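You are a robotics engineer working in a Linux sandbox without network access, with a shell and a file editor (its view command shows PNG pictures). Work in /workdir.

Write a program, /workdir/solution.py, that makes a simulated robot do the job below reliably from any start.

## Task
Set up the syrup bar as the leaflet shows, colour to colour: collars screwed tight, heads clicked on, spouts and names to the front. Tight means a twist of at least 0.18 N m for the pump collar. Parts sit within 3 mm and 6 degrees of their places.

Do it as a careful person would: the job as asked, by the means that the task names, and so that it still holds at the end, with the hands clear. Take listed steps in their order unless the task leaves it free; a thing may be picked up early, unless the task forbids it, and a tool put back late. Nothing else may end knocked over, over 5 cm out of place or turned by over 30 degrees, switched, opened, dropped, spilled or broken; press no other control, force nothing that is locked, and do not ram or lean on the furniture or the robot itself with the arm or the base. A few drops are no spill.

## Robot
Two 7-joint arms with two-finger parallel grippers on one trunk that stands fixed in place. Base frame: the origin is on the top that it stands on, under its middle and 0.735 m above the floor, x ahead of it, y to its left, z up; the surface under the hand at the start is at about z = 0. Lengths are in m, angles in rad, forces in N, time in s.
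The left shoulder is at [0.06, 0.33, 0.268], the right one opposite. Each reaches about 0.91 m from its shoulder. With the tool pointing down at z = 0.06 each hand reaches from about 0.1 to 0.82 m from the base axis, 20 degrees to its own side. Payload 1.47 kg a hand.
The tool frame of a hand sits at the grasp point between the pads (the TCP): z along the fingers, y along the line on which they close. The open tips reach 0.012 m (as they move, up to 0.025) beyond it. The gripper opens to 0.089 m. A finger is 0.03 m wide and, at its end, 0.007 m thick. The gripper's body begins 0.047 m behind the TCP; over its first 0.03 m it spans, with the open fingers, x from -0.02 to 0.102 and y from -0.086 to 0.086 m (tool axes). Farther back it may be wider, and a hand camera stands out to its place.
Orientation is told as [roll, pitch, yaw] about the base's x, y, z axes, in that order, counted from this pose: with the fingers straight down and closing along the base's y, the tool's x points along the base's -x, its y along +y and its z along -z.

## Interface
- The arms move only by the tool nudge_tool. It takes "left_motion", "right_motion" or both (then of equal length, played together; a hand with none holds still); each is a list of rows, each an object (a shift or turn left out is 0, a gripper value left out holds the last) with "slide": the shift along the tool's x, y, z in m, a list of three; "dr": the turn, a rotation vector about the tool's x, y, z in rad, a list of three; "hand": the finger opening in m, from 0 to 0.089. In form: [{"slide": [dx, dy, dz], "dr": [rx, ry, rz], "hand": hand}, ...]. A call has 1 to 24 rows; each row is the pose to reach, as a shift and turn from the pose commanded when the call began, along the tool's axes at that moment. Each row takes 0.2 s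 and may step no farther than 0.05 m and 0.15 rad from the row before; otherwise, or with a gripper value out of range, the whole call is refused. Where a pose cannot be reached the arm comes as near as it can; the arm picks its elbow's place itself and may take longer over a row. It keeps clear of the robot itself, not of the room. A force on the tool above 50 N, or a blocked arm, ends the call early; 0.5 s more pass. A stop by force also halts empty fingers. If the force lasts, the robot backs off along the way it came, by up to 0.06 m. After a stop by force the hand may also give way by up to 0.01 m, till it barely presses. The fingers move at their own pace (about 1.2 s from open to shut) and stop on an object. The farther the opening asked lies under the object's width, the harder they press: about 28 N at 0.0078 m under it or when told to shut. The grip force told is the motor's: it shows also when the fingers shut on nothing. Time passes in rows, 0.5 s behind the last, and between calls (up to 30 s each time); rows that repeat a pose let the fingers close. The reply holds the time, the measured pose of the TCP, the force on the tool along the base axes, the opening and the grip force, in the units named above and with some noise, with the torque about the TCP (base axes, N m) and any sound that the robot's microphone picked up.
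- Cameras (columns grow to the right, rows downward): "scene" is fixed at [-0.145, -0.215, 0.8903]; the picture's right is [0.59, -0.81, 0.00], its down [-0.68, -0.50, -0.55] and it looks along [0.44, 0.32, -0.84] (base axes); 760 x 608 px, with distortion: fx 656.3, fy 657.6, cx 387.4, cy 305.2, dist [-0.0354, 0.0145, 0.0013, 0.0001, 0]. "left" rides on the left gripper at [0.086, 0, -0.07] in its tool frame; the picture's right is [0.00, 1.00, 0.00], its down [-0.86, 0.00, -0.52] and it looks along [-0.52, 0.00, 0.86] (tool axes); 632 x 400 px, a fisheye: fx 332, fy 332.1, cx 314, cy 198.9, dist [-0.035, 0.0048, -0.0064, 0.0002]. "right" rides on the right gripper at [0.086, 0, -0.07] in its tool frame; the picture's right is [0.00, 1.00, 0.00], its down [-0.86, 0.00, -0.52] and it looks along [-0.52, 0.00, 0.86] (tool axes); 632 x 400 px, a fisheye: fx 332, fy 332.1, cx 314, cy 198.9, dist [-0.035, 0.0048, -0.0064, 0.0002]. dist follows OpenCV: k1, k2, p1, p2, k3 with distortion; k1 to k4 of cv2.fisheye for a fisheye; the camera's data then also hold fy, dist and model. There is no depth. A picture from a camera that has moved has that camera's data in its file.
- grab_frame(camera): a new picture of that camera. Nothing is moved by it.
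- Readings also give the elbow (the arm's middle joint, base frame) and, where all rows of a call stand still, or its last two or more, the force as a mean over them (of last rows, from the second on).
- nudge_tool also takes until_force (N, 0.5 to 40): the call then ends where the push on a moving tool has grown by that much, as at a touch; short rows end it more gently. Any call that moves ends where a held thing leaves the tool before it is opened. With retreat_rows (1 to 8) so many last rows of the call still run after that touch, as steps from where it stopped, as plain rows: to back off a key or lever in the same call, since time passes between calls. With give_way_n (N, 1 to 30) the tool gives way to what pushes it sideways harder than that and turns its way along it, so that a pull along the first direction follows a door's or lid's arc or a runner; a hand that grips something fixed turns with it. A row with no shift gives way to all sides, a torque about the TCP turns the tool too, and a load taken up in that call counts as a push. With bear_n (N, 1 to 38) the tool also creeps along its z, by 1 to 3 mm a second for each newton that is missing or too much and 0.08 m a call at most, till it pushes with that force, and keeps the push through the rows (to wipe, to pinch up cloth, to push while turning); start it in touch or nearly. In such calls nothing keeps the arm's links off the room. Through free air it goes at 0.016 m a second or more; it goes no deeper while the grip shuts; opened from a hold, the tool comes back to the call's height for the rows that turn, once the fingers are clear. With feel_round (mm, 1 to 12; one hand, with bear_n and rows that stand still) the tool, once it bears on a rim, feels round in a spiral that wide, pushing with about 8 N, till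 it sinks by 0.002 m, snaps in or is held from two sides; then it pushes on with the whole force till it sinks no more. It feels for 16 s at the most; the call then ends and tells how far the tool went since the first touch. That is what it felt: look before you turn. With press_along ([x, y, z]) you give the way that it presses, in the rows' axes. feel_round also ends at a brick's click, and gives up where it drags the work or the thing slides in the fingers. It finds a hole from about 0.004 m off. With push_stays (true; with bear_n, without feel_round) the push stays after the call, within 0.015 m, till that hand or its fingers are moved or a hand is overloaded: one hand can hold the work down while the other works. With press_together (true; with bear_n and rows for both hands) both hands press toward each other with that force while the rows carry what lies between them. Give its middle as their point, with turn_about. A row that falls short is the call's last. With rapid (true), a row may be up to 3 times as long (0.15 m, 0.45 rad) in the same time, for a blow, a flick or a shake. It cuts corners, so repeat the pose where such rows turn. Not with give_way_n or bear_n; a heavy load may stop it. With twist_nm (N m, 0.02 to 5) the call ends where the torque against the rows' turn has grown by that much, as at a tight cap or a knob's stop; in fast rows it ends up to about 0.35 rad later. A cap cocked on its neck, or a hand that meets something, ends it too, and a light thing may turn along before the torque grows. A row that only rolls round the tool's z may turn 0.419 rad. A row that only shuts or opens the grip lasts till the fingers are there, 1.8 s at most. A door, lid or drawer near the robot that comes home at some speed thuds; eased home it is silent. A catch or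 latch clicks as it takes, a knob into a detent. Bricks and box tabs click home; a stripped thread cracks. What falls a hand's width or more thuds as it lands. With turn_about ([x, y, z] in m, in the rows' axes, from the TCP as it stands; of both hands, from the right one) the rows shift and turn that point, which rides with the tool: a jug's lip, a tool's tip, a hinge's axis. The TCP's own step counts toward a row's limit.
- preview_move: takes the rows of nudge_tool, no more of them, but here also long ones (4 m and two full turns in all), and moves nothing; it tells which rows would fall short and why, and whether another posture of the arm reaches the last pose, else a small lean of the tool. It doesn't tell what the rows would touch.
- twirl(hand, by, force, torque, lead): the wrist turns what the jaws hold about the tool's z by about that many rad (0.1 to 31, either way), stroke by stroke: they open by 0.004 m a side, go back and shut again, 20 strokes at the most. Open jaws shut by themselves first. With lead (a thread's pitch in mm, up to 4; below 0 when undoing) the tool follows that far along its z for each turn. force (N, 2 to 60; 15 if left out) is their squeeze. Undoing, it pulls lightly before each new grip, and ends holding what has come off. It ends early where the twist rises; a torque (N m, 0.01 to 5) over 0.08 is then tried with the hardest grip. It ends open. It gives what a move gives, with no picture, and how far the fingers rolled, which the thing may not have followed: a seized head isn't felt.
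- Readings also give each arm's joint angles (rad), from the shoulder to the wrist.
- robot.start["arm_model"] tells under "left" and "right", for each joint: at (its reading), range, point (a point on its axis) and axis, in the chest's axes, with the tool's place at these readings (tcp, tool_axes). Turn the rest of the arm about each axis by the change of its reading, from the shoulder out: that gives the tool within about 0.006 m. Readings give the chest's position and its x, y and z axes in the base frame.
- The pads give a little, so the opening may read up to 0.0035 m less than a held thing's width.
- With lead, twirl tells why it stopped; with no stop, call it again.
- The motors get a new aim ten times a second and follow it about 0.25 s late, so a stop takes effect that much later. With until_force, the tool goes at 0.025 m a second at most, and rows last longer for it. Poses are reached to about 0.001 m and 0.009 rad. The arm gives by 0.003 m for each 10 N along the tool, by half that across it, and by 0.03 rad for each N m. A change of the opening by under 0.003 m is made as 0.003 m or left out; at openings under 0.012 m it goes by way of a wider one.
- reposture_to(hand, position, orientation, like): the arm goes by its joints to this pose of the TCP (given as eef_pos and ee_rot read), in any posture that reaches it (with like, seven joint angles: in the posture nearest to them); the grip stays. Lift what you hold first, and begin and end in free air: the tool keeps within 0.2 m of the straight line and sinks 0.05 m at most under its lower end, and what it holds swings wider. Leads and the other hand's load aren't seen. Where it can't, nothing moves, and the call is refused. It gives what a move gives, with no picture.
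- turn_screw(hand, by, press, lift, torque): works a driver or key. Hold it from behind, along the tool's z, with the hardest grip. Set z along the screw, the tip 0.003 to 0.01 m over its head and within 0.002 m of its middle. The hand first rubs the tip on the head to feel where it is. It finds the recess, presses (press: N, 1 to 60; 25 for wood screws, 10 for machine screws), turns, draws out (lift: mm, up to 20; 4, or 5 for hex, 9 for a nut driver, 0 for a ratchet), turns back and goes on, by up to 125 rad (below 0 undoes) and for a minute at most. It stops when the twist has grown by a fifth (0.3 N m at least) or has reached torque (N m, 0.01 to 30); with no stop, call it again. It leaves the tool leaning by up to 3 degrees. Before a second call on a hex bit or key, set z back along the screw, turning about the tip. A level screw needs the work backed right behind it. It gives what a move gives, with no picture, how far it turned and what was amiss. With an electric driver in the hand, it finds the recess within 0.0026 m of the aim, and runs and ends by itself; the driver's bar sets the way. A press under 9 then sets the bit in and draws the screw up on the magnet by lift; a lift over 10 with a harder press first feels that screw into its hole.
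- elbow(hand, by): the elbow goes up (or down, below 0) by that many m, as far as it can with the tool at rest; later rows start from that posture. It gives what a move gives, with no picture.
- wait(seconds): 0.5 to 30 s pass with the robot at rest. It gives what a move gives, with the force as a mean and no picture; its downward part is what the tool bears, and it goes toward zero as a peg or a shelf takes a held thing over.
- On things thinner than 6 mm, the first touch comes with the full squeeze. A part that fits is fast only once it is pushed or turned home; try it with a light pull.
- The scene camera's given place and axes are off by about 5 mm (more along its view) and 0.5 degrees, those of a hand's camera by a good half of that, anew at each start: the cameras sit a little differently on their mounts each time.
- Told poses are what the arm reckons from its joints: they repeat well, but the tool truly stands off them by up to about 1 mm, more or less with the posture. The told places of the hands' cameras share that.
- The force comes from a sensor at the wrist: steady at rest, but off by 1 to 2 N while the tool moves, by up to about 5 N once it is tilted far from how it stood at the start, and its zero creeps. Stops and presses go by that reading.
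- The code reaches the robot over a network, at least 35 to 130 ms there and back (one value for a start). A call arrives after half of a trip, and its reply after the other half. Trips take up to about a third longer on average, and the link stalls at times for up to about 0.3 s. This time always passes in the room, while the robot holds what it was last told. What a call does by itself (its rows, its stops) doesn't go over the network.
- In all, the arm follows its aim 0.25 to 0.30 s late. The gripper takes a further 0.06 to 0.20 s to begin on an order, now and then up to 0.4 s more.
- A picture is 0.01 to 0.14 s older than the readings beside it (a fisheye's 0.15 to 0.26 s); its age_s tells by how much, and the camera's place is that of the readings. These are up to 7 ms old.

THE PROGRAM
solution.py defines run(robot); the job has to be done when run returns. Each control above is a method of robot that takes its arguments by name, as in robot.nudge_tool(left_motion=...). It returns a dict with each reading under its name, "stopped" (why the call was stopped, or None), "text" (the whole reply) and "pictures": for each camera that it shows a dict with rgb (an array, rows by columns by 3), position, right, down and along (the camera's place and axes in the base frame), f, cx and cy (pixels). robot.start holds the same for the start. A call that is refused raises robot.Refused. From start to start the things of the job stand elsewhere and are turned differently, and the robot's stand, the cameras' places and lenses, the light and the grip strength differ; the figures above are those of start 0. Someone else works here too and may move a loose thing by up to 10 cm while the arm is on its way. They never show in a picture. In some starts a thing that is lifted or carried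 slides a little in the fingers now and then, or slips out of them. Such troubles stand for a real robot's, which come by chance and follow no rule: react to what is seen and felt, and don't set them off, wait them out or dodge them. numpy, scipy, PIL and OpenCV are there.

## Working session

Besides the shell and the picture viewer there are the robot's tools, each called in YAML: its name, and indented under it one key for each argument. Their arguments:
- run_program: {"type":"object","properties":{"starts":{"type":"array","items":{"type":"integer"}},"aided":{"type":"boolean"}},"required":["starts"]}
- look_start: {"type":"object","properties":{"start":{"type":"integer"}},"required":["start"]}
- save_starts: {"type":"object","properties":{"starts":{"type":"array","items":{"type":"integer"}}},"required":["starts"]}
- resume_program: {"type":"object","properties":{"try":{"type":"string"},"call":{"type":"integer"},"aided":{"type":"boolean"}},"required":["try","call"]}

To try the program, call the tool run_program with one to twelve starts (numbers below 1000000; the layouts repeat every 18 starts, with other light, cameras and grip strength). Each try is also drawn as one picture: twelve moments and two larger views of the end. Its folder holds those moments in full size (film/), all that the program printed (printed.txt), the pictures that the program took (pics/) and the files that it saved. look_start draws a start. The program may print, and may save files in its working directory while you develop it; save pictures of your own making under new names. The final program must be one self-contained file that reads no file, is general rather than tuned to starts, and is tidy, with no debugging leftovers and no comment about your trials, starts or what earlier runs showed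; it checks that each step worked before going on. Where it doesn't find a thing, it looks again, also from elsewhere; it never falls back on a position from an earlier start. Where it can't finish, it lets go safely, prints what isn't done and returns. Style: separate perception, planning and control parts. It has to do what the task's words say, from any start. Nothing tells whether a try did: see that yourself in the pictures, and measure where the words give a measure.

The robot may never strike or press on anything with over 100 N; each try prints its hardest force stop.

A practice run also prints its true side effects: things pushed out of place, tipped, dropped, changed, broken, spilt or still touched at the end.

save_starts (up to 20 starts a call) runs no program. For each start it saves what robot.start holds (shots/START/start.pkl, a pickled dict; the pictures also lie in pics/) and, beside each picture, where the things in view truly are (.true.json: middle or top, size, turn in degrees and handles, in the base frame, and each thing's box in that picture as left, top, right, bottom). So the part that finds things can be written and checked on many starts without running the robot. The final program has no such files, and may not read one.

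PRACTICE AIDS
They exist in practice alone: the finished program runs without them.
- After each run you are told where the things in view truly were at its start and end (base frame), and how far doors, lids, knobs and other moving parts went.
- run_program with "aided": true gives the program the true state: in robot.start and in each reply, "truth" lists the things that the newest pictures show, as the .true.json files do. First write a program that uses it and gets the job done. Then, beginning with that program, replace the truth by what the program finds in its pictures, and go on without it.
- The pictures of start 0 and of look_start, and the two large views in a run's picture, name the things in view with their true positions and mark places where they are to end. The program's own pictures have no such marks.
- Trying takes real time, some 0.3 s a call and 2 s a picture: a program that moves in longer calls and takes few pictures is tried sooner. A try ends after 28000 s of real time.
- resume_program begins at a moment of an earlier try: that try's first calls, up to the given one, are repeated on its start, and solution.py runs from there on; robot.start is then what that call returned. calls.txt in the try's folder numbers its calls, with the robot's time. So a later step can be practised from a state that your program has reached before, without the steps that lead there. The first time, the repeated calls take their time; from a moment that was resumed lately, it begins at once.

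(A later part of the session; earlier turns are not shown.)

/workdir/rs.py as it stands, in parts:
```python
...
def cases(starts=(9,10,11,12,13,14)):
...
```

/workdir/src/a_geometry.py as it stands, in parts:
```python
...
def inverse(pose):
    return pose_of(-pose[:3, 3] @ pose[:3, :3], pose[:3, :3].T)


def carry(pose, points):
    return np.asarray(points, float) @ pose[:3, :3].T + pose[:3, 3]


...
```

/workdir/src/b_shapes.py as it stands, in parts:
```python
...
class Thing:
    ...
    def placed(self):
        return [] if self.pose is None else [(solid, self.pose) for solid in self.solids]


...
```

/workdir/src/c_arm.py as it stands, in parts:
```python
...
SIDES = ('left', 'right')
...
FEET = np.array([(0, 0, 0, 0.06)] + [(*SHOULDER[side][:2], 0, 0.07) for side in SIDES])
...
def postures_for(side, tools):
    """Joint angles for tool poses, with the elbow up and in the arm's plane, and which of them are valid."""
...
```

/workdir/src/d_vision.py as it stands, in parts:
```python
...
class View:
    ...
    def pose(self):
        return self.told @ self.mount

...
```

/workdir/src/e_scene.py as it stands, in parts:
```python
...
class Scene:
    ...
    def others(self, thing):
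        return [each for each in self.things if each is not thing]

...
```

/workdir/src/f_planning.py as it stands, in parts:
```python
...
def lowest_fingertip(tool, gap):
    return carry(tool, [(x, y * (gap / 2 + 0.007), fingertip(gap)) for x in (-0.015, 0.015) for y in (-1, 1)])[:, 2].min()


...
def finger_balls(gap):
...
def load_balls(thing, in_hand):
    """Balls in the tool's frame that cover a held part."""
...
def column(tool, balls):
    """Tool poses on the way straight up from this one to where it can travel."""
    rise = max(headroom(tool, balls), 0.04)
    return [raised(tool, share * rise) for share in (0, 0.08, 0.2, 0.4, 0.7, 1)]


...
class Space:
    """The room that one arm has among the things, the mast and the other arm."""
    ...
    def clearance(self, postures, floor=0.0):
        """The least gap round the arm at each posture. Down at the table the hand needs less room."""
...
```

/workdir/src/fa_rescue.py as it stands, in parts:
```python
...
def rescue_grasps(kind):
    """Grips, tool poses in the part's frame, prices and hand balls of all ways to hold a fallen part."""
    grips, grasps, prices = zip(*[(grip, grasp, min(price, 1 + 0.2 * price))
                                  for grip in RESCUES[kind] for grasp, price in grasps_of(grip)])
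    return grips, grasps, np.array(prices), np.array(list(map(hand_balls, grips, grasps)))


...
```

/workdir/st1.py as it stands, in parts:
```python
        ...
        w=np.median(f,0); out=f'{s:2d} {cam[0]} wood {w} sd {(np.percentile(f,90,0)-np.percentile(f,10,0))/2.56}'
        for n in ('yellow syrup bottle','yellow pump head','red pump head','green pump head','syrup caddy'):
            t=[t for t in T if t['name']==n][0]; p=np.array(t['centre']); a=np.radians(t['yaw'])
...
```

```bash
cd /workdir && cat > x.py <<'EOF'
from rs import *
from collections import Counter
want={(9,'red collar'),(10,'red bottle'),(10,'yellow pump'),(11,'red bottle'),(11,'red collar'),(12,'yellow bottle'),(12,'green pump'),(14,'red pump')}
ims=[]
for s,S,p in cases():
    if (s,str(p)) not in want: continue
    grips,grasps,_,_=rescue_grasps(p.kind); C=Counter()
    for grip,g in zip(grips,grasps):
        tool=p.pose@g
        if not(tool[2,2]<-.55 and abs(tool[2,1])<.3): continue
        if lowest_fingertip(tool,grip.width)<-.0012: C['table']+=1; continue
        for h in SIDES:
            f=finger_balls(grip.opening); q,ok=postures_for(h,column(tool,f+load_balls(p,inverse(g))))
            if not ok.all(): C[h[0]+' ik'+''.join(str(int(o)) for o in ok)]+=1; continue
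            if Space(h,[],f).clearance(q).min()<=0: C[h[0]+' self']+=1; continue
            C[h[0]+' '+'+'.join(sorted({t.kind for t in S.others(p) if t.pose is not None and Space(h,[t],f).clearance(q).min()<=0}))]+=1
    print(s,p,dict(C))
    im=np.full((330,360,3),255,np.uint8); P=lambda a:np.c_[180-(a[:,1]-p.pose[1,3])*800,165-(a[:,0]-p.pose[0,3])*800].astype(np.int32)
    for t in S.things:
        for so,po in t.placed(): cv2.polylines(im,[cv2.convexHull(P(carry(po,so.corners)))],True,(0,0,255) if t is p else (0,0,0))
    for b in FEET: cv2.circle(im,tuple(P(b[None])[0].tolist()),int(b[3]*800),(255,0,0))
    cv2.putText(im,f'{s} {p}',(2,14),0,.5,(0,120,0)); im[:,0]=im[0]=0; ims.append(im)
cv2.imwrite('v/a.png',np.vstack([np.hstack(ims[:4]),np.hstack(ims[4:])]))
EOF
python3 x.py
```

```text
9 red collar {'l bottle+head+pump': 3, 'r bottle+head+pump': 2, 'l ik000001': 1, 'r ik000000': 5, 'l ik011111': 1, 'r self': 5, 'l ik001111': 1, 'r ik100011': 2, 'l bottle+caddy+pump': 3, 'r bottle+caddy+pump': 3, 'l caddy': 1, 'r caddy': 1, 'l self': 5, 'l bottle+caddy': 2, 'r bottle+caddy': 2, 'l bottle+head': 1, 'l bottle+caddy+head+pump': 1, 'l head': 1}
10 red bottle {'l ik000001': 5, 'r self': 2, 'l ik000011': 6, 'r ik000000': 16, 'l ik001111': 3, 'l bottle': 3, 'l ik000000': 1}
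10 yellow pump {'l pump+rack': 8, 'r ik000000': 14, 'l rack': 4, 'l bottle+rack': 2, 'l bottle+caddy+rack': 2, 'r bottle+caddy+rack': 1, 'r bottle+rack': 1}
11 red bottle {'l ik000000': 6, 'r ik000000': 18, 'l ik111000': 1, 'l leaflet+rack': 1, 'l leaflet+pump+rack': 3, 'l leaflet': 6, 'l leaflet+wall': 1}
11 red collar {'l self': 14, 'r self': 15, 'l ik000000': 4, 'r ik111001': 2, 'l ik110000': 1, 'r ik000000': 3, 'l ik100000': 1}
12 yellow bottle {'l self': 3, 'r ik000101': 1, 'l ik000000': 2, 'r ik111001': 1, 'l ik000011': 7, 'r self': 7, 'l ik001111': 2, 'l ik000001': 4, 'r ik111100': 2, 'r ik000000': 6, 'r ik110000': 1}
12 green pump {'l rack': 3, 'r ik111110': 8, 'l pump+rack': 6, 'r ik111100': 4, 'table': 4, 'l ik000011': 1, 'l leaflet': 2}
14 red pump {'l bottle+caddy': 2, 'r bottle+caddy': 8, 'l ik001111': 2, 'l caddy': 4, 'r caddy': 6, 'l ik000011': 2, 'l ik111100': 1, 'l ik000001': 2, 'l ik000000': 3, 'r self': 2}
```

View /workdir/v/a.png

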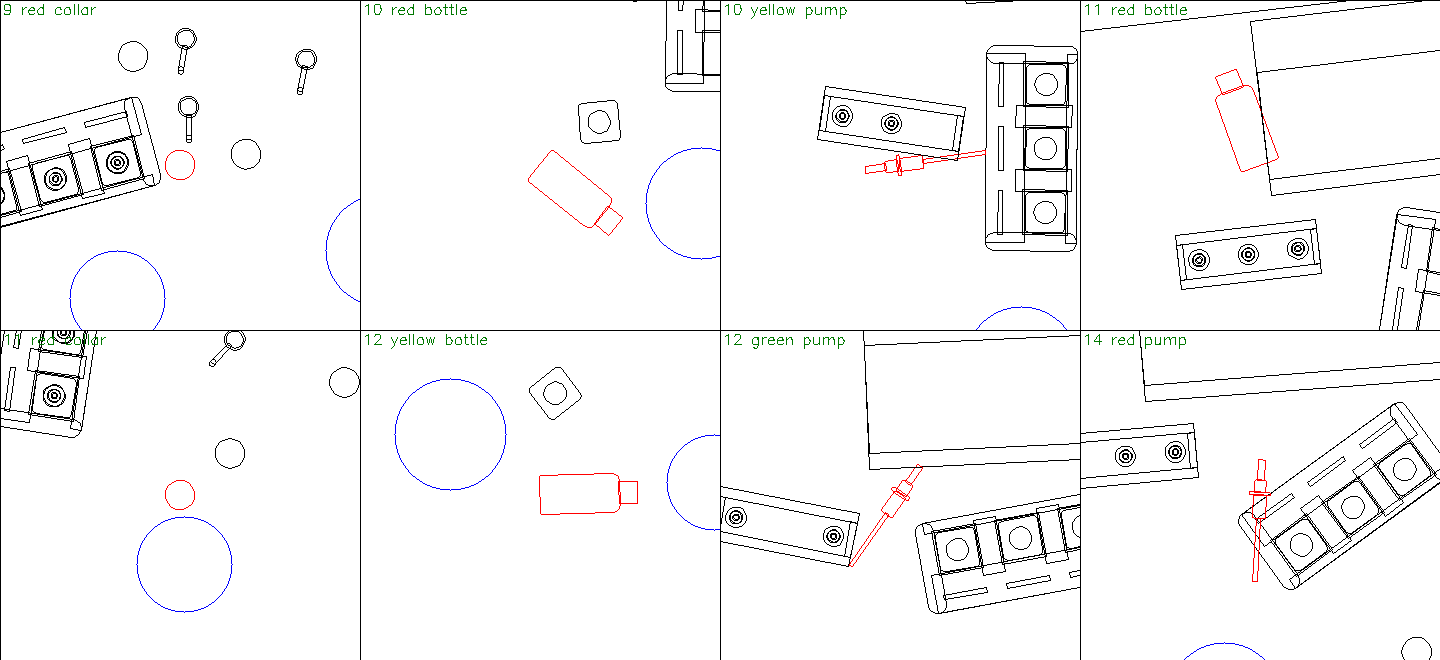

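```bash
cd /workdir && ls && wc -l src/* && cat build.py && cat dbg.py
```

```text
base.py
build.py
cal.py
cam.py
dbg.py
dev.py
dv.py
e1.py
e10.py
e11.py
e12.py
e13.py
e14.py
e15.py
e16.py
e17.py
e18.py
e19.py
e2.py
e20.py
e3.py
e4.py
e5.py
e6.py
e7.py
e8.py
e9.py
ed.py
exp1.py
exp2.py
fl.py
ih.py
ih.sh
ih2.py
k0.py
kin.py
lg
mall.sh
mkroom.py
mock.py
mockx_jitter.py
mockx_tele.py
mont.py
ov.py
pics
room.pkl
rs.py
runs
shots
solution.py
spheres.py
src
src_018
src_019
src_023
st1.py
start0
sv.py
t1.py
t10.py
t11.py
t2.py
t3.py
t4.py
t5.py
t6.py
t7.py
t8.py
t9.py
truth.py
v
x.py
   163 src/a_geometry.py
   114 src/b_shapes.py
   135 src/c_arm.py
   362 src/d_vision.py
   245 src/e_scene.py
   394 src/f_planning.py
   114 src/fa_rescue.py
   135 src/g_control.py
   378 src/h_hands.py
   190 src/i_job.py
  2230 total
import glob,sys
src=''.join(open(f).read() for f in sorted(glob.glob('/workdir/src/*.py')))
if not sys.argv[1:]: src=''.join(l for l in src.splitlines(True) if not l.rstrip().endswith('#D'))
for f in sys.argv[1:]: src+='\n\n'+(open(f).read() if f.endswith('.py') else f+'\n')
open('/workdir/solution.py','w').write(src); compile(src,'solution.py','exec'); print(src.count('\n'),'lines')
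import pickle, time, traceback
class DBG:
    job=None; lines=[]; n=0; t=0; truth=[]; events=[]; t0=time.time(); stopped=None; STOP=99
    @classmethod
    def say(c,*a):
        c.lines.append(f'{c.t:5.0f} p{c.n-1:<3d} '+' '.join(map(str,a))); open('log.txt','a').write(c.lines[-1]+'\n')
    @classmethod
    def reply(c,r):
        c.t=r.get('time',c.t)
        if r.get('truth'): c.truth=r['truth']; c.watch()
        odd={k:v for k,v in r.items() if k=='heard' or 'leant' in k or 'reach' in k or 'short' in k}
        if odd or (r.get('stopped') and 'as was asked' not in r['stopped']): c.say('   reply',str(r.get('stopped'))[:150],odd)
    @classmethod
    def picture(c,p,cam,arms):
        q=dict(p); q['rgb']=cv2.imencode('.png',np.ascontiguousarray(p['rgb']))[1]
        j=c.job; st=[(t.kind,t.colour,t.pose) for t in j.scene.things] if j else []
        pickle.dump(dict(n=c.n,cam=cam,pic=q,q={h:a.joints for h,a in arms.items()},gaps={h:a.gap for h,a in arms.items()},tools={h:a.pose for h,a in arms.items()},
            mounts={h:a.mount.copy() for h,a in arms.items()},things=st,truth=c.truth,load={h:(a.hold.part.kind,a.hold.part.colour,a.hold.in_hand) for h,a in arms.items() if a.hold}),open(f'views{c.n//40:02d}.pkl','ab')); c.n+=1
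    @classmethod
    def true_of(c,t,pose):
        out=[]
        for o in c.truth:
            if o['name'].split()[-1]==t.kind and (t.kind in('collar','caddy') or o['name'].startswith(t.colour)):
                mid={'bottle':(0,0,.061),'pump':(0,0,-.032),'collar':(0,0,.009),'head':(0,-.016,.012),'card':(0,0,.023),'caddy':(0,0,.02)}[t.kind]
                out.append(((carry(pose,mid)-o['centre'])*1000,o))
        if not out: return ''
        e,o=min(out,key=lambda e:length(e[0])); s=f" err {e.round(1)} true {o['yaw']} {o['tilt']}"
        for a in c.job.hands.arms.values():
            if a.hold and str(a.hold.part)==str(t): s+=f" inh {(carry(inverse(a.pose),o['centre'])*1000).round(1)}"
        return s
    @classmethod
    def fit(c,body,views,shares,seen,tag='fit'):
        c.say('  ',tag,'; '.join(f'{t} {a:.2f}/{b:.2f}' for t,a,b in zip(body,shares,seen)),(body[0].pose[:3,3]*1000).round(1),f'{np.degrees(yaw_of(body[0].pose)):.1f} {np.degrees(tilt_of(body[0].pose)):.1f}',c.true_of(body[0],body[0].pose))
    @classmethod
    def note(c,what,t,arm,show=True):
        c.say(what if show else '   '+what,t,arm.side[0],(arm.pose[:3,3]*1000).round(1),'F',arm.force,'gap',arm.gap,'q',arm.joints.round(1))
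    @classmethod
    def survey(c,j):
        c.say('survey',[str(t) for t in j.scene.missing()],[(a.mount[:3,3]*1000).round(1) for a in j.arms.values()])
    @classmethod
    def trouble(c,j):
        c.say('TROUBLE',traceback.format_exc().strip().split('\n')[-1]); c.STOP-=1
        if c.STOP<=0: j.troubles=99
    @classmethod
    def found(c,t):
        if t.pose is not None: c.say('found',t,np.round(t.score,2),(t.pose[:3,3]*1000).round(1),f'{np.degrees(tilt_of(t.pose)):.0f}',c.true_of(t,t.pose))
    @classmethod
    def tried(c,*a): pass
    @classmethod
    def picked(c,arm): pass
    last={}; RESUME=None
    @classmethod
    def watch(c):
        held=[str(a.hold.part).split()[-1] for a in c.job.hands.arms.values() if a.hold] if c.job else []
        for o in c.truth:
            seen=c.last.setdefault(o['name'],[]); k=min(seen,key=lambda p:length(np.subtract(p['centre'],o['centre'])),default=None)
            d=9 if k is None else length(np.subtract(k['centre'],o['centre']))
            if o['name']=='pump collar' and len(seen)<3 and d>.01: seen.append(o); continue
            if k is None: seen.append(o); continue
            if d>.004 or abs(o['tilt']-k['tilt'])>4:
                if o['centre'][2]<.07 and o['name'].split()[-1] not in held or o['tilt']>20: c.say('MOVED',o['name'],k['centre'],'->',o['centre'],o['yaw'],o['tilt'])
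                if o['name']=='pump collar': seen.append(o)
                else: seen[:]=[o]
    @classmethod
    def snap(c,j):
        T=j.scene.things
        pickle.dump(dict(poses=[t.pose for t in T],done=[t in j.done for t in T],mounts={h:a.mount for h,a in j.hands.arms.items()}),open(f'snap{c.t:.1f}.pkl','wb'))
    @classmethod
    def resume(c,j):
        if not c.RESUME: return False
        d=pickle.load(open(c.RESUME,'rb'))
        for t,p,k in zip(j.scene.things,d['poses'],d['done']):
            t.pose=p
            if k: j.done.add(t); j.clicked.add(t)
        for h,a in j.hands.arms.items(): a.mount[:]=d['mounts'][h]
        j.hands.survey=lambda:None
        if any(d['done']): globals()['plan_caddy_slide']=lambda *a:None
        return True
    @classmethod
    def end(c): print('done',len(c.job.done),'pictures',c.n,'cpu %.0f'%time.process_time())
np.set_printoptions(suppress=True,linewidth=200)
```

```bash
cd /workdir && cat src/a_geometry.py src/b_shapes.py src/c_arm.py
```

```text
"""Sets up the syrup bar: bottles, pumps, collars, heads and name cards go into the caddy."""
import contextlib
import functools
import itertools
from typing import NamedTuple

import cv2
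import numpy as np
from scipy.spatial.distance import cdist
from scipy.spatial.transform import Rotation

# ======================================================================================
# Geometry: poses are 4 x 4 matrices, things are sets of rounded prisms
# ======================================================================================

UP = np.array([0.0, 0.0, 1.0])
TOOL_DOWN = np.diag([-1.0, 1.0, -1.0])


def pose_of(position=(0, 0, 0), turn=(0, 0, 0)):
    """A pose from a position and either a rotation vector or a rotation matrix."""
    pose = np.eye(4)
    pose[:3, :3] = turn if np.ndim(turn) == 2 else cv2.Rodrigues(np.array(turn, float))[0]
    pose[:3, 3] = position
    return pose


def flat_pose(x, y, yaw, z=0.0):
    return pose_of((x, y, z), (0, 0, yaw))


def shifted(pose, shift):
    return pose_of(shift) @ pose


def raised(pose, height):
    return shifted(pose, height * UP)


def inverse(pose):
    return pose_of(-pose[:3, 3] @ pose[:3, :3], pose[:3, :3].T)


def carry(pose, points):
    return np.asarray(points, float) @ pose[:3, :3].T + pose[:3, 3]


def turn_of(pose):
    return Rotation.from_matrix(pose[..., :3, :3]).as_rotvec()


def yaw_of(pose):
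    return np.arctan2(pose[1, 0], pose[0, 0])


def tilt_of(pose):
    return np.arccos(np.clip(pose[2, 2], -1, 1))


def wrap(angle, period=2 * np.pi):
    return (angle + period / 2) % period - period / 2


def length(vectors):
    return np.linalg.norm(vectors, axis=-1)


def unit(vectors):
    return vectors / (length(vectors)[..., None] + 1e-12)


def apart(a, b):
    return length(a[:3, 3] - b[:3, 3])


def level_axes(tool):
    """Axes with z up, y along the tool's closing line and x towards its camera."""
    across = unit(-tool[:3, 1] * [1, 1, 0])
    return np.column_stack([np.cross(across, UP), across, UP])


def turn_about(point, turn):
    return pose_of(point, turn) @ pose_of(np.negative(point))


class Solid:
    """A prism with rounded corners along the z of its frame. Painted ones are looked for."""

    least_points = 8        # round its outline in a picture

    def __init__(self, paint, size, frame, corner=0.0, bevel=(0.0, 0.0)):
        self.paint, self.frame, self.corner = paint, frame, corner
        self.half = np.array(size) / 2
        arcs = np.linspace(0, np.pi / 2, 8 if corner else 1)
        angles = np.concatenate([arcs + k * np.pi / 2 for k in range(4)])
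        signs = np.repeat([[1, 1], [-1, 1], [-1, -1], [1, -1]], len(arcs), axis=0)
        ring = (signs * (self.half[:2] - corner)
                + corner * np.column_stack([np.cos(angles), np.sin(angles)]))
        layers = [np.column_stack([ring * (1 - edge * (1 - np.cos(a)) / self.half[:2]),
                                   np.full(len(ring), end * (self.half[2] - edge * (1 - np.sin(a))))])
                  for end, edge in zip((-1, 1), bevel)
                  for a in np.linspace(0, np.pi / 2, 4 if edge else 1)]
        self.corners = carry(frame, np.vstack(layers))


def block(paint, width, depth, bottom, top, at=(0, 0), **rounding):
    return Solid(paint, (width, depth, top - bottom), pose_of((*at, (bottom + top) / 2)), **rounding)


def disc(paint, diameter, bottom, top, at=(0, 0), **rounding):
    return block(paint, diameter, diameter, bottom, top, at, corner=diameter / 2, **rounding)


def rod(paint, diameter, start, end, **rounding):
    start, end = np.array(start, float), np.array(end, float)
    turn = Rotation.align_vectors([unit(end - start)], [UP])[0].as_matrix()
    return Solid(paint, (diameter, diameter, length(end - start)), pose_of((start + end) / 2, turn),
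                 corner=diameter / 2, **rounding)


class Obstacles:
    """Many solids in the base frame, packed for distance and line-of-sight queries."""

    SIDES = np.array([[np.cos(a), np.sin(a), 0] for a in np.arange(8) * np.pi / 8] + [UP])

    def __init__(self, placed):
        """placed: pairs of a solid and the pose of its thing."""
        frames = np.array([pose @ solid.frame for solid, pose in placed]).reshape(-1, 4, 4)
        self.solids = [solid for solid, _ in placed]
        self.middle, self.axes = frames[:, :3, 3], frames[:, :3, :3]
        self.half = np.array([solid.half for solid in self.solids]).reshape(-1, 3)
        self.corner = np.array([solid.corner for solid in self.solids])

    def distance(self, points):
        """Signed distance from each of the points to the nearest solid."""
        flat = points.reshape(-1, 3)
        nearest = np.full(len(flat), 1.0)
        for middle, axes, half, corner in zip(self.middle, self.axes, self.half, self.corner):
            offset = flat - middle
            near = np.flatnonzero(np.einsum('ij,ij->i', offset, offset) < (length(half) + 0.11) ** 2)
            over = np.abs(offset[near] @ axes) - half + [corner, corner, 0]
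            side = length(np.maximum(over[:, :2], 0)) + np.minimum(over[:, :2].max(1), 0) - corner
            both = np.column_stack([side, over[:, 2]])
            gap = length(np.maximum(both, 0)) + np.minimum(both.max(1), 0)
            nearest[near] = np.minimum(nearest[near], gap)
        return nearest.reshape(points.shape[:-1])

    def entries(self, eye, points):
        """For each line of sight and solid: where it enters (1 is at the point), or inf."""
        rays = points - eye
        entry = np.full((len(points), len(self.solids)), np.inf)
        offset = self.middle - eye
        along = unit(rays) @ offset.T
        ray, k = np.nonzero(length(offset) ** 2 - np.maximum(along, 0) ** 2 < length(self.half) ** 2)
        rounded = self.corner[k, None] * (np.abs(self.SIDES[:, :2]).sum(1) - length(self.SIDES[:, :2]))
        reach = self.half[k] @ np.abs(self.SIDES).T - rounded
        start = np.einsum('ni,nij->nj', -offset[k], self.axes[k]) @ self.SIDES.T
        pace = np.einsum('ni,nij->nj', rays[ray], self.axes[k]) @ self.SIDES.T + 1e-12
        near, far = (-reach - start) / pace, (reach - start) / pace
        first, last = np.minimum(near, far).max(1), np.maximum(near, far).min(1)
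        hit = (first < last) & (last > 0)
        entry[ray[hit], k[hit]] = first[hit]
        return entry


# ======================================================================================
# The things of the job. Each frame has z up and the thing's front towards -y.
# ======================================================================================

COLOURS = ('yellow', 'red', 'green')
PLACES = (-0.08, 0.0, 0.08)          # along the caddy, left to right as seen from its front
POCKET, POCKET_Y, POCKET_FLOOR = 0.052, 0.0175, 0.014
SLOT_Y, SLOT_FLOOR = -0.0385, 0.024
CADDY_TOP, HEAD_TOP = 0.04, 0.0238
SEAT_HEIGHTS = {'bottle': POCKET_FLOOR, 'pump': 0.136, 'collar': 0.123, 'head': 0.167, 'card': SLOT_FLOOR}
KINDS = tuple(SEAT_HEIGHTS)          # in the leaflet's order
BENEATH = {'bottle': (), 'pump': ('bottle',), 'collar': ('pump', 'bottle'), 'head': ('pump', 'collar', 'bottle'),
           'card': ()}
PITCH = {'pump': 0.062, 'card': 0.08}     # in the rack and in the holder
RACK_TOP = 0.12
HOLDER_FLOOR, HOLDER_TOP = 0.005, 0.015
LEAFLET_SIZE, LEAFLET_LEAN = (0.42, 0.302), 0.525


def shape_of(kind, paint):
    """The solids of a kind of thing. Parts have their origin where they bear on their seat."""
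    if kind == 'bottle':
        return [block(paint, 0.0494, 0.0494, 0, 0.1, corner=0.0055, bevel=(0.002, 0.0095)),
                disc(paint, 0.028, 0.099, 0.122)]
    if kind == 'pump':
        return [disc(paint, 0.0258, 0, 0.003), disc(paint, 0.0145, 0.003, 0.0185, bevel=(0, 0.002)),
                disc('white', 0.008, 0.018, 0.0436), disc(paint, 0.0164, -0.029, 0, bevel=(0.001, 0)),
                disc('white', 0.0055, -0.108, -0.029)]
    if kind == 'held pump':     # the stem is in the fingers' shadow, and the tube's end tells how it hangs
        flange, neck, stem, body, tube = shape_of('pump', paint)
        end = disc('white', 0.0055, -0.1081, -0.105)
        stem.paint, end.least_points = 'any', 30
        return [flange, neck, stem, body, tube, end]
    if kind == 'collar':
        return [disc('black', 0.037, 0, 0.018, bevel=(0.001, 0.001))]
    if kind == 'head':
        return [disc(paint, 0.021, 0, 0.021), disc(paint, 0.026, 0.02, HEAD_TOP, bevel=(0.001, 0.002)),
                rod(paint, 0.0066, (0, -0.009, 0.018), (0, -0.04, 0.017)),
                rod(paint, 0.0064, (0, -0.0388, 0.0175), (0, -0.0417, 0.01))]
    if kind == 'card':
        return [block(paint, 0.0518, 0.003, 0, 0.046)]
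    if kind == 'caddy':
        def wall(left, right, front, back, corner=0.0):
            return block('walnut', right - left, back - front, POCKET_FLOOR, CADDY_TOP,
                         ((left + right) / 2, (front + back) / 2), corner=corner, bevel=(0, 0.001))
        front, back = POCKET_Y - POCKET / 2, POCKET_Y + POCKET / 2
        return [*[block('white', POCKET + 0.004, POCKET + 0.004, 0.013, POCKET_FLOOR, (x, POCKET_Y)) for x in PLACES],
                block(None, 0.256, 0.114, 0, 0.008, corner=0.011),
                block('walnut', 0.256, 0.114, 0.008, POCKET_FLOOR - 0.0002, corner=0.011),
                wall(-0.118, 0.118, -0.057, front), wall(-0.118, 0.118, back, 0.057),
                wall(-0.128, -0.08 - POCKET / 2, -0.057, 0.057, 0.011),
                wall(0.08 + POCKET / 2, 0.128, -0.057, 0.057, 0.011),
                wall(POCKET / 2 - 0.08, -POCKET / 2, -0.02, 0.05), wall(POCKET / 2, 0.08 - POCKET / 2, -0.02, 0.05),
                *[block('shade', 0.055, 0.006, CADDY_TOP, CADDY_TOP + 0.0002, (x, SLOT_Y)) for x in PLACES]]
    if kind == 'fingertips':
        return [block('shade', width, thick, back, tip, (0, sign * y)) for sign in (-1, 1)
                for width, thick, y, back, tip in ((0.0276, 0.002, 0.0453, -0.012, 0.0096), (0.029, 0.006, 0.0493, -0.004, 0.0107))]
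    if kind == 'rack':
        return [block(None, 0.176, 0.044, 0.112, RACK_TOP - 0.0002), block(None, 0.176, 0.068, 0, 0.004),
                *[block(None, 0.008, 0.044, 0, 0.112, (x, 0)) for x in (-0.084, 0.084)]]
    if kind == 'holder':
        return [block(None, 0.232, 0.038, 0, HOLDER_TOP)]
    if kind == 'leaflet':
        width, height = LEAFLET_SIZE
        sheet = pose_of(turn=(-LEAFLET_LEAN, 0, 0)) @ pose_of((0, 0.002, height / 2))
        return [Solid('white', (width, 0.004, height), sheet), block(None, width, 0.2, 0, 0.02, (0, 0.12))]
    if kind == 'wall':
        return [block(None, 4.0, 1.0, 0, 2.0, (0, 0.5))]
    return []


class Mark(NamedTuple):
    """A patch with a pattern, which tells apart poses that have the same outline."""
    points: list
    normal: tuple
    flips: list


MARKS = {
    'card': Mark([(x, -0.0015, z) for x in np.linspace(-0.02, 0.02, 21) for z in np.linspace(0.031, 0.04, 4)],
                 (0, -1, 0), [turn_about(0.023 * UP, np.pi * axis) for axis in np.eye(3)]),     # the name
    'collar': Mark([(r * np.cos(a), r * np.sin(a), 0) for a in np.arange(24) * np.pi / 12 for r in (0.0115, 0.016)],
                   (0, 0, -1), [turn_about(0.009 * UP, (np.pi, 0, 0))]),                        # the wide mouth
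}


class Thing:
    """Something in the room and where it is believed to be."""

    def __init__(self, kind, colour=None, pose=None, held=False):
        self.kind, self.colour, self.pose = kind, colour, pose
        self.solids = shape_of('held pump' if held and kind == 'pump' else kind, colour)
        self.corners = np.array([corner for solid in self.solids for corner in solid.corners])

    def __str__(self):
        return f'{self.colour} {self.kind}' if self.colour else self.kind

    def placed(self):
        return [] if self.pose is None else [(solid, self.pose) for solid in self.solids]


def names(things):
    return ', '.join(map(str, things))


def obstacles_of(things):
    return Obstacles([placed for thing in things for placed in thing.placed()])


def seat_of(kind, colour, caddy):
    """Where a part of this kind and colour belongs, for a pose of the caddy."""
    return caddy @ pose_of((PLACES[COLOURS.index(colour)], SLOT_Y if kind == 'card' else POCKET_Y, SEAT_HEIGHTS[kind]))


# ======================================================================================
# The robot's body: kinematics, and balls that cover it
# ======================================================================================

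SIDES = ('left', 'right')
MIRROR = {'left': -1, 'right': 1}
SHOULDER = {'left': np.array([0.06, 0.33, 0.268]), 'right': np.array([0.06, -0.33, 0.268])}
LINK_STEPS = np.array([[0, 0, 0], [0, 0, 0], [0, 0, 0.293], [0.0525, 0, 0], [-0.0775, 0, 0.3425],
                       [0, 0, 0], [-0.076, 0, 0.097], [0, 0, 0.1498]])
JOINT_RANGE = np.array([[-3.054, -2.02, -3.054, -0.05, -3.054, -1.658, -3.054],
                        [3.054, 2.06, 3.054, 3.159, 3.054, 3.107, 3.054]])
JOINT_SPARE = np.array([[0.2, 0.05, 0.2, 0.65, 0.2, 0.1, 0.2], [0.2, 0.05, 0.2, 0.03, 0.2, 0.1, 0.2]])
TOOL = 8
WIDE_OPEN = 0.089
CAMERA_AXIS = np.array([-0.52, 0, 0.86])     # in the tool's frame

# link, x, y, z, radius
LINK_BALLS = np.array([
    (0, 0, 0, -.245, .06), (0, 0, 0, -.19, .055), (0, 0, 0, -.14, .052),
    (1, 0, 0, -.09, .05), (1, 0, 0, -.04, .05), (1, 0, 0, 0, .052), (1, 0, .035, 0, .052),
    (2, 0, .08, 0, .056), (2, 0, .08, .06, .048), (2, 0, .06, .115, .052), (2, 0, 0, .125, .052),
    (2, 0, 0, .17, .05),
    (3, 0, 0, -.07, .05), (3, .005, 0, -.02, .05), (3, .0525, .005, 0, .05), (3, .0525, -.04, 0, .048),
    (4, 0, -.085, 0, .052), (4, -.03, -.085, .045, .045), (4, -.06, -.075, .085, .048),
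    (4, -.0775, 0, .1, .05), (4, -.0775, -.03, .09, .05), (4, -.0775, 0, .16, .048),
    (5, 0, 0, -.14, .046), (5, 0, -.04, -.11, .03), (5, 0, -.075, -.075, .028), (5, 0, -.075, 0, .04),
    (5, 0, -.075, -.04, .03),
    (6, 0, -.025, 0, .042), (6, 0, .015, 0, .046), (6, -.076, 0, -.015, .046), (6, -.076, 0, .035, .044),
    (6, -.076, 0, .075, .042),
    (8, 0, 0, -.066, .023), (8, 0, 0, -.098, .031), (8, 0, .048, -.165, .012), (8, .055, 0, -.108, .012),
    *[(8, x, sign * y, z, radius) for sign in (-1, 1)
      for x, y, z, radius in ((0, .03, -.066, .023), (0, .022, -.098, .031), (0, .008, -.135, .04),
                              (-.043, .01, -.091, .016), (-.043, .01, -.108, .016), (.091, .006, -.083, .021))]])
MAST_BALLS = np.array([(0, 0, .025, .052), (.04, 0, .075, .035), (-.05, 0, .075, .035), (-.125, .01, .8, .075)]
                      + [(-.16 * t, 0, .09 + .63 * t, .028) for t in np.linspace(0, 1, 16)])
FEET = np.array([(0, 0, 0, 0.06)] + [(*SHOULDER[side][:2], 0, 0.07) for side in SIDES])


def joint_turn(axis, angles):
    """Rotation matrices about y (axis 1) or z (axis 2)."""
    a, b = (2, 0) if axis == 1 else (0, 1)
    turn = np.zeros(np.shape(angles) + (3, 3))
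    turn[..., axis, axis] = 1
    turn[..., a, a] = turn[..., b, b] = np.cos(angles)
    turn[..., b, a] = np.sin(angles)
    turn[..., a, b] = -turn[..., b, a]
    return turn


def link_frames(side, joints):
    """Origins and axes of the base, the seven links and the tool, for any array of postures."""
    joints = np.asarray(joints, float)
    origins = [np.broadcast_to(SHOULDER[side], joints.shape[:-1] + (3,))]
    axes = [np.broadcast_to(np.eye(3), joints.shape[:-1] + (3, 3))]
    for i in range(7):
        origins.append(origins[-1] + axes[-1] @ LINK_STEPS[i])
        axes.append(axes[-1] @ (joint_turn(1, joints[..., i]) if i % 2
                                else joint_turn(2, MIRROR[side] * joints[..., i])))
    origins.append(origins[-1] + axes[-1] @ LINK_STEPS[7])
    axes.append(axes[-1] * [-1, -1, 1])
    return np.stack(origins, -2), np.stack(axes, -3)


def tool_at(side, joints):
    origins, axes = link_frames(side, joints)
    return pose_of(origins[TOOL], axes[TOOL])


def postures_for(side, tools):
    """Joint angles for tool poses, with the elbow up and in the arm's plane, and which of them are valid."""
    tools = np.asarray(tools)
    wrist = tools[:, :3, 3] - (LINK_STEPS[6, 2] + LINK_STEPS[7, 2]) * tools[:, :3, 2] - SHOULDER[side]
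    heading, out, high = np.arctan2(wrist[:, 1], wrist[:, 0]), length(wrist[:, :2]) + LINK_STEPS[6, 0], wrist[:, 2]
    upper, fore = LINK_STEPS[2] + LINK_STEPS[3], LINK_STEPS[4]
    span = np.hypot(out, high)

    def lean(link, other, sign):
        cosine = (link @ link + span ** 2 - other @ other) / (2 * length(link) * span)
        return np.arctan2(out, high) + sign * np.arccos(np.clip(cosine, -1, 0.999)) - np.arctan2(link[0], link[2])

    shoulder, elbow, zero = lean(upper, fore, -1), lean(fore, upper, 1), 0 * span
    roll = heading - np.arctan2(tools[:, 0, 1], -tools[:, 1, 1])
    joints = np.column_stack([MIRROR[side] * heading, shoulder, zero, elbow - shoulder, zero, np.pi - elbow,
                              MIRROR[side] * roll])
    for _ in range(12):
        origins, axes = link_frames(side, joints)
        miss = np.hstack([tools[:, :3, 3] - origins[:, TOOL],
                          turn_of(tools[:, :3, :3] @ axes[:, TOOL].transpose(0, 2, 1))])
        hinges = np.stack([axes[:, i + 1, :, 1] if i % 2 else MIRROR[side] * axes[:, i + 1, :, 2] * (i != 2)
                           for i in range(7)], 1)
        effect = np.dstack([np.cross(hinges, origins[:, TOOL:] - origins[:, 1:TOOL]), hinges])
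        step = (effect @ np.linalg.solve(effect.transpose(0, 2, 1) @ effect + 1e-5 * np.eye(6), miss[..., None]))[..., 0]
        joints += step / np.maximum(1, np.abs(step).max(1, keepdims=True) / 0.4)
    joints[:, 6] = wrap(joints[:, 6])
    return joints, in_range(joints) & (length(miss) < 1e-3)


def in_range(joints):
    return np.all((joints > JOINT_RANGE[0] + JOINT_SPARE[0]) & (joints < JOINT_RANGE[1] - JOINT_SPARE[1]), axis=1)


def fingertip(gap):
    """How far the fingers reach beyond the tool's origin."""
    return np.interp(gap, [0, 0.037, 0.052, 0.07, WIDE_OPEN], [0.025, 0.0245, 0.0225, 0.0185, 0.012])


def finger_solids(gap):
    """The fingers and their knuckles in the tool's frame."""
    tip = fingertip(gap)
    return [block('finger', width, thick, tip - back, tip - front, (0, sign * (gap / 2 + inset + thick / 2)))
            for sign in (-1, 1)
            for width, inset, thick, back, front in ((0.03, 0, 0.008, 0.045, 0), (0.02, 0.002, 0.013, 0.06, 0.022),
                                                     (0.024, 0.002, 0.032, 0.09, 0.052))]


def arm_balls(side, joints, extra=()):
    """Middles and radii of the balls that cover an arm, and of extra ones that ride on its tool."""
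    balls = np.vstack([LINK_BALLS, *[(TOOL, *ball) for ball in extra]])
    balls[balls[:, 0] < TOOL, 2] *= MIRROR[side]
    origins, axes = link_frames(side, joints)
    links = balls[:, 0].astype(int)
    return origins[..., links, :] + (axes[..., links, :, :] @ balls[:, 1:4, None])[..., 0], balls[:, 4]


def body_solids(postures, gaps, camera):
    """The robot as solids with their poses, as far as it can hide things from a camera."""
    placed = [(disc(None, 2 * r, -r, r), pose_of(at)) for *at, r in MAST_BALLS]
    for side in SIDES:
        middles, radii = arm_balls(side, postures[side])
        placed += [(disc(None, 2 * r, -r, r), pose_of(at)) for at, r, link in zip(middles, radii, LINK_BALLS[:, 0])
                   if side != camera or link < 6]
        placed += [(solid, tool_at(side, postures[side])) for solid in finger_solids(gaps[side])]
    return placed
```

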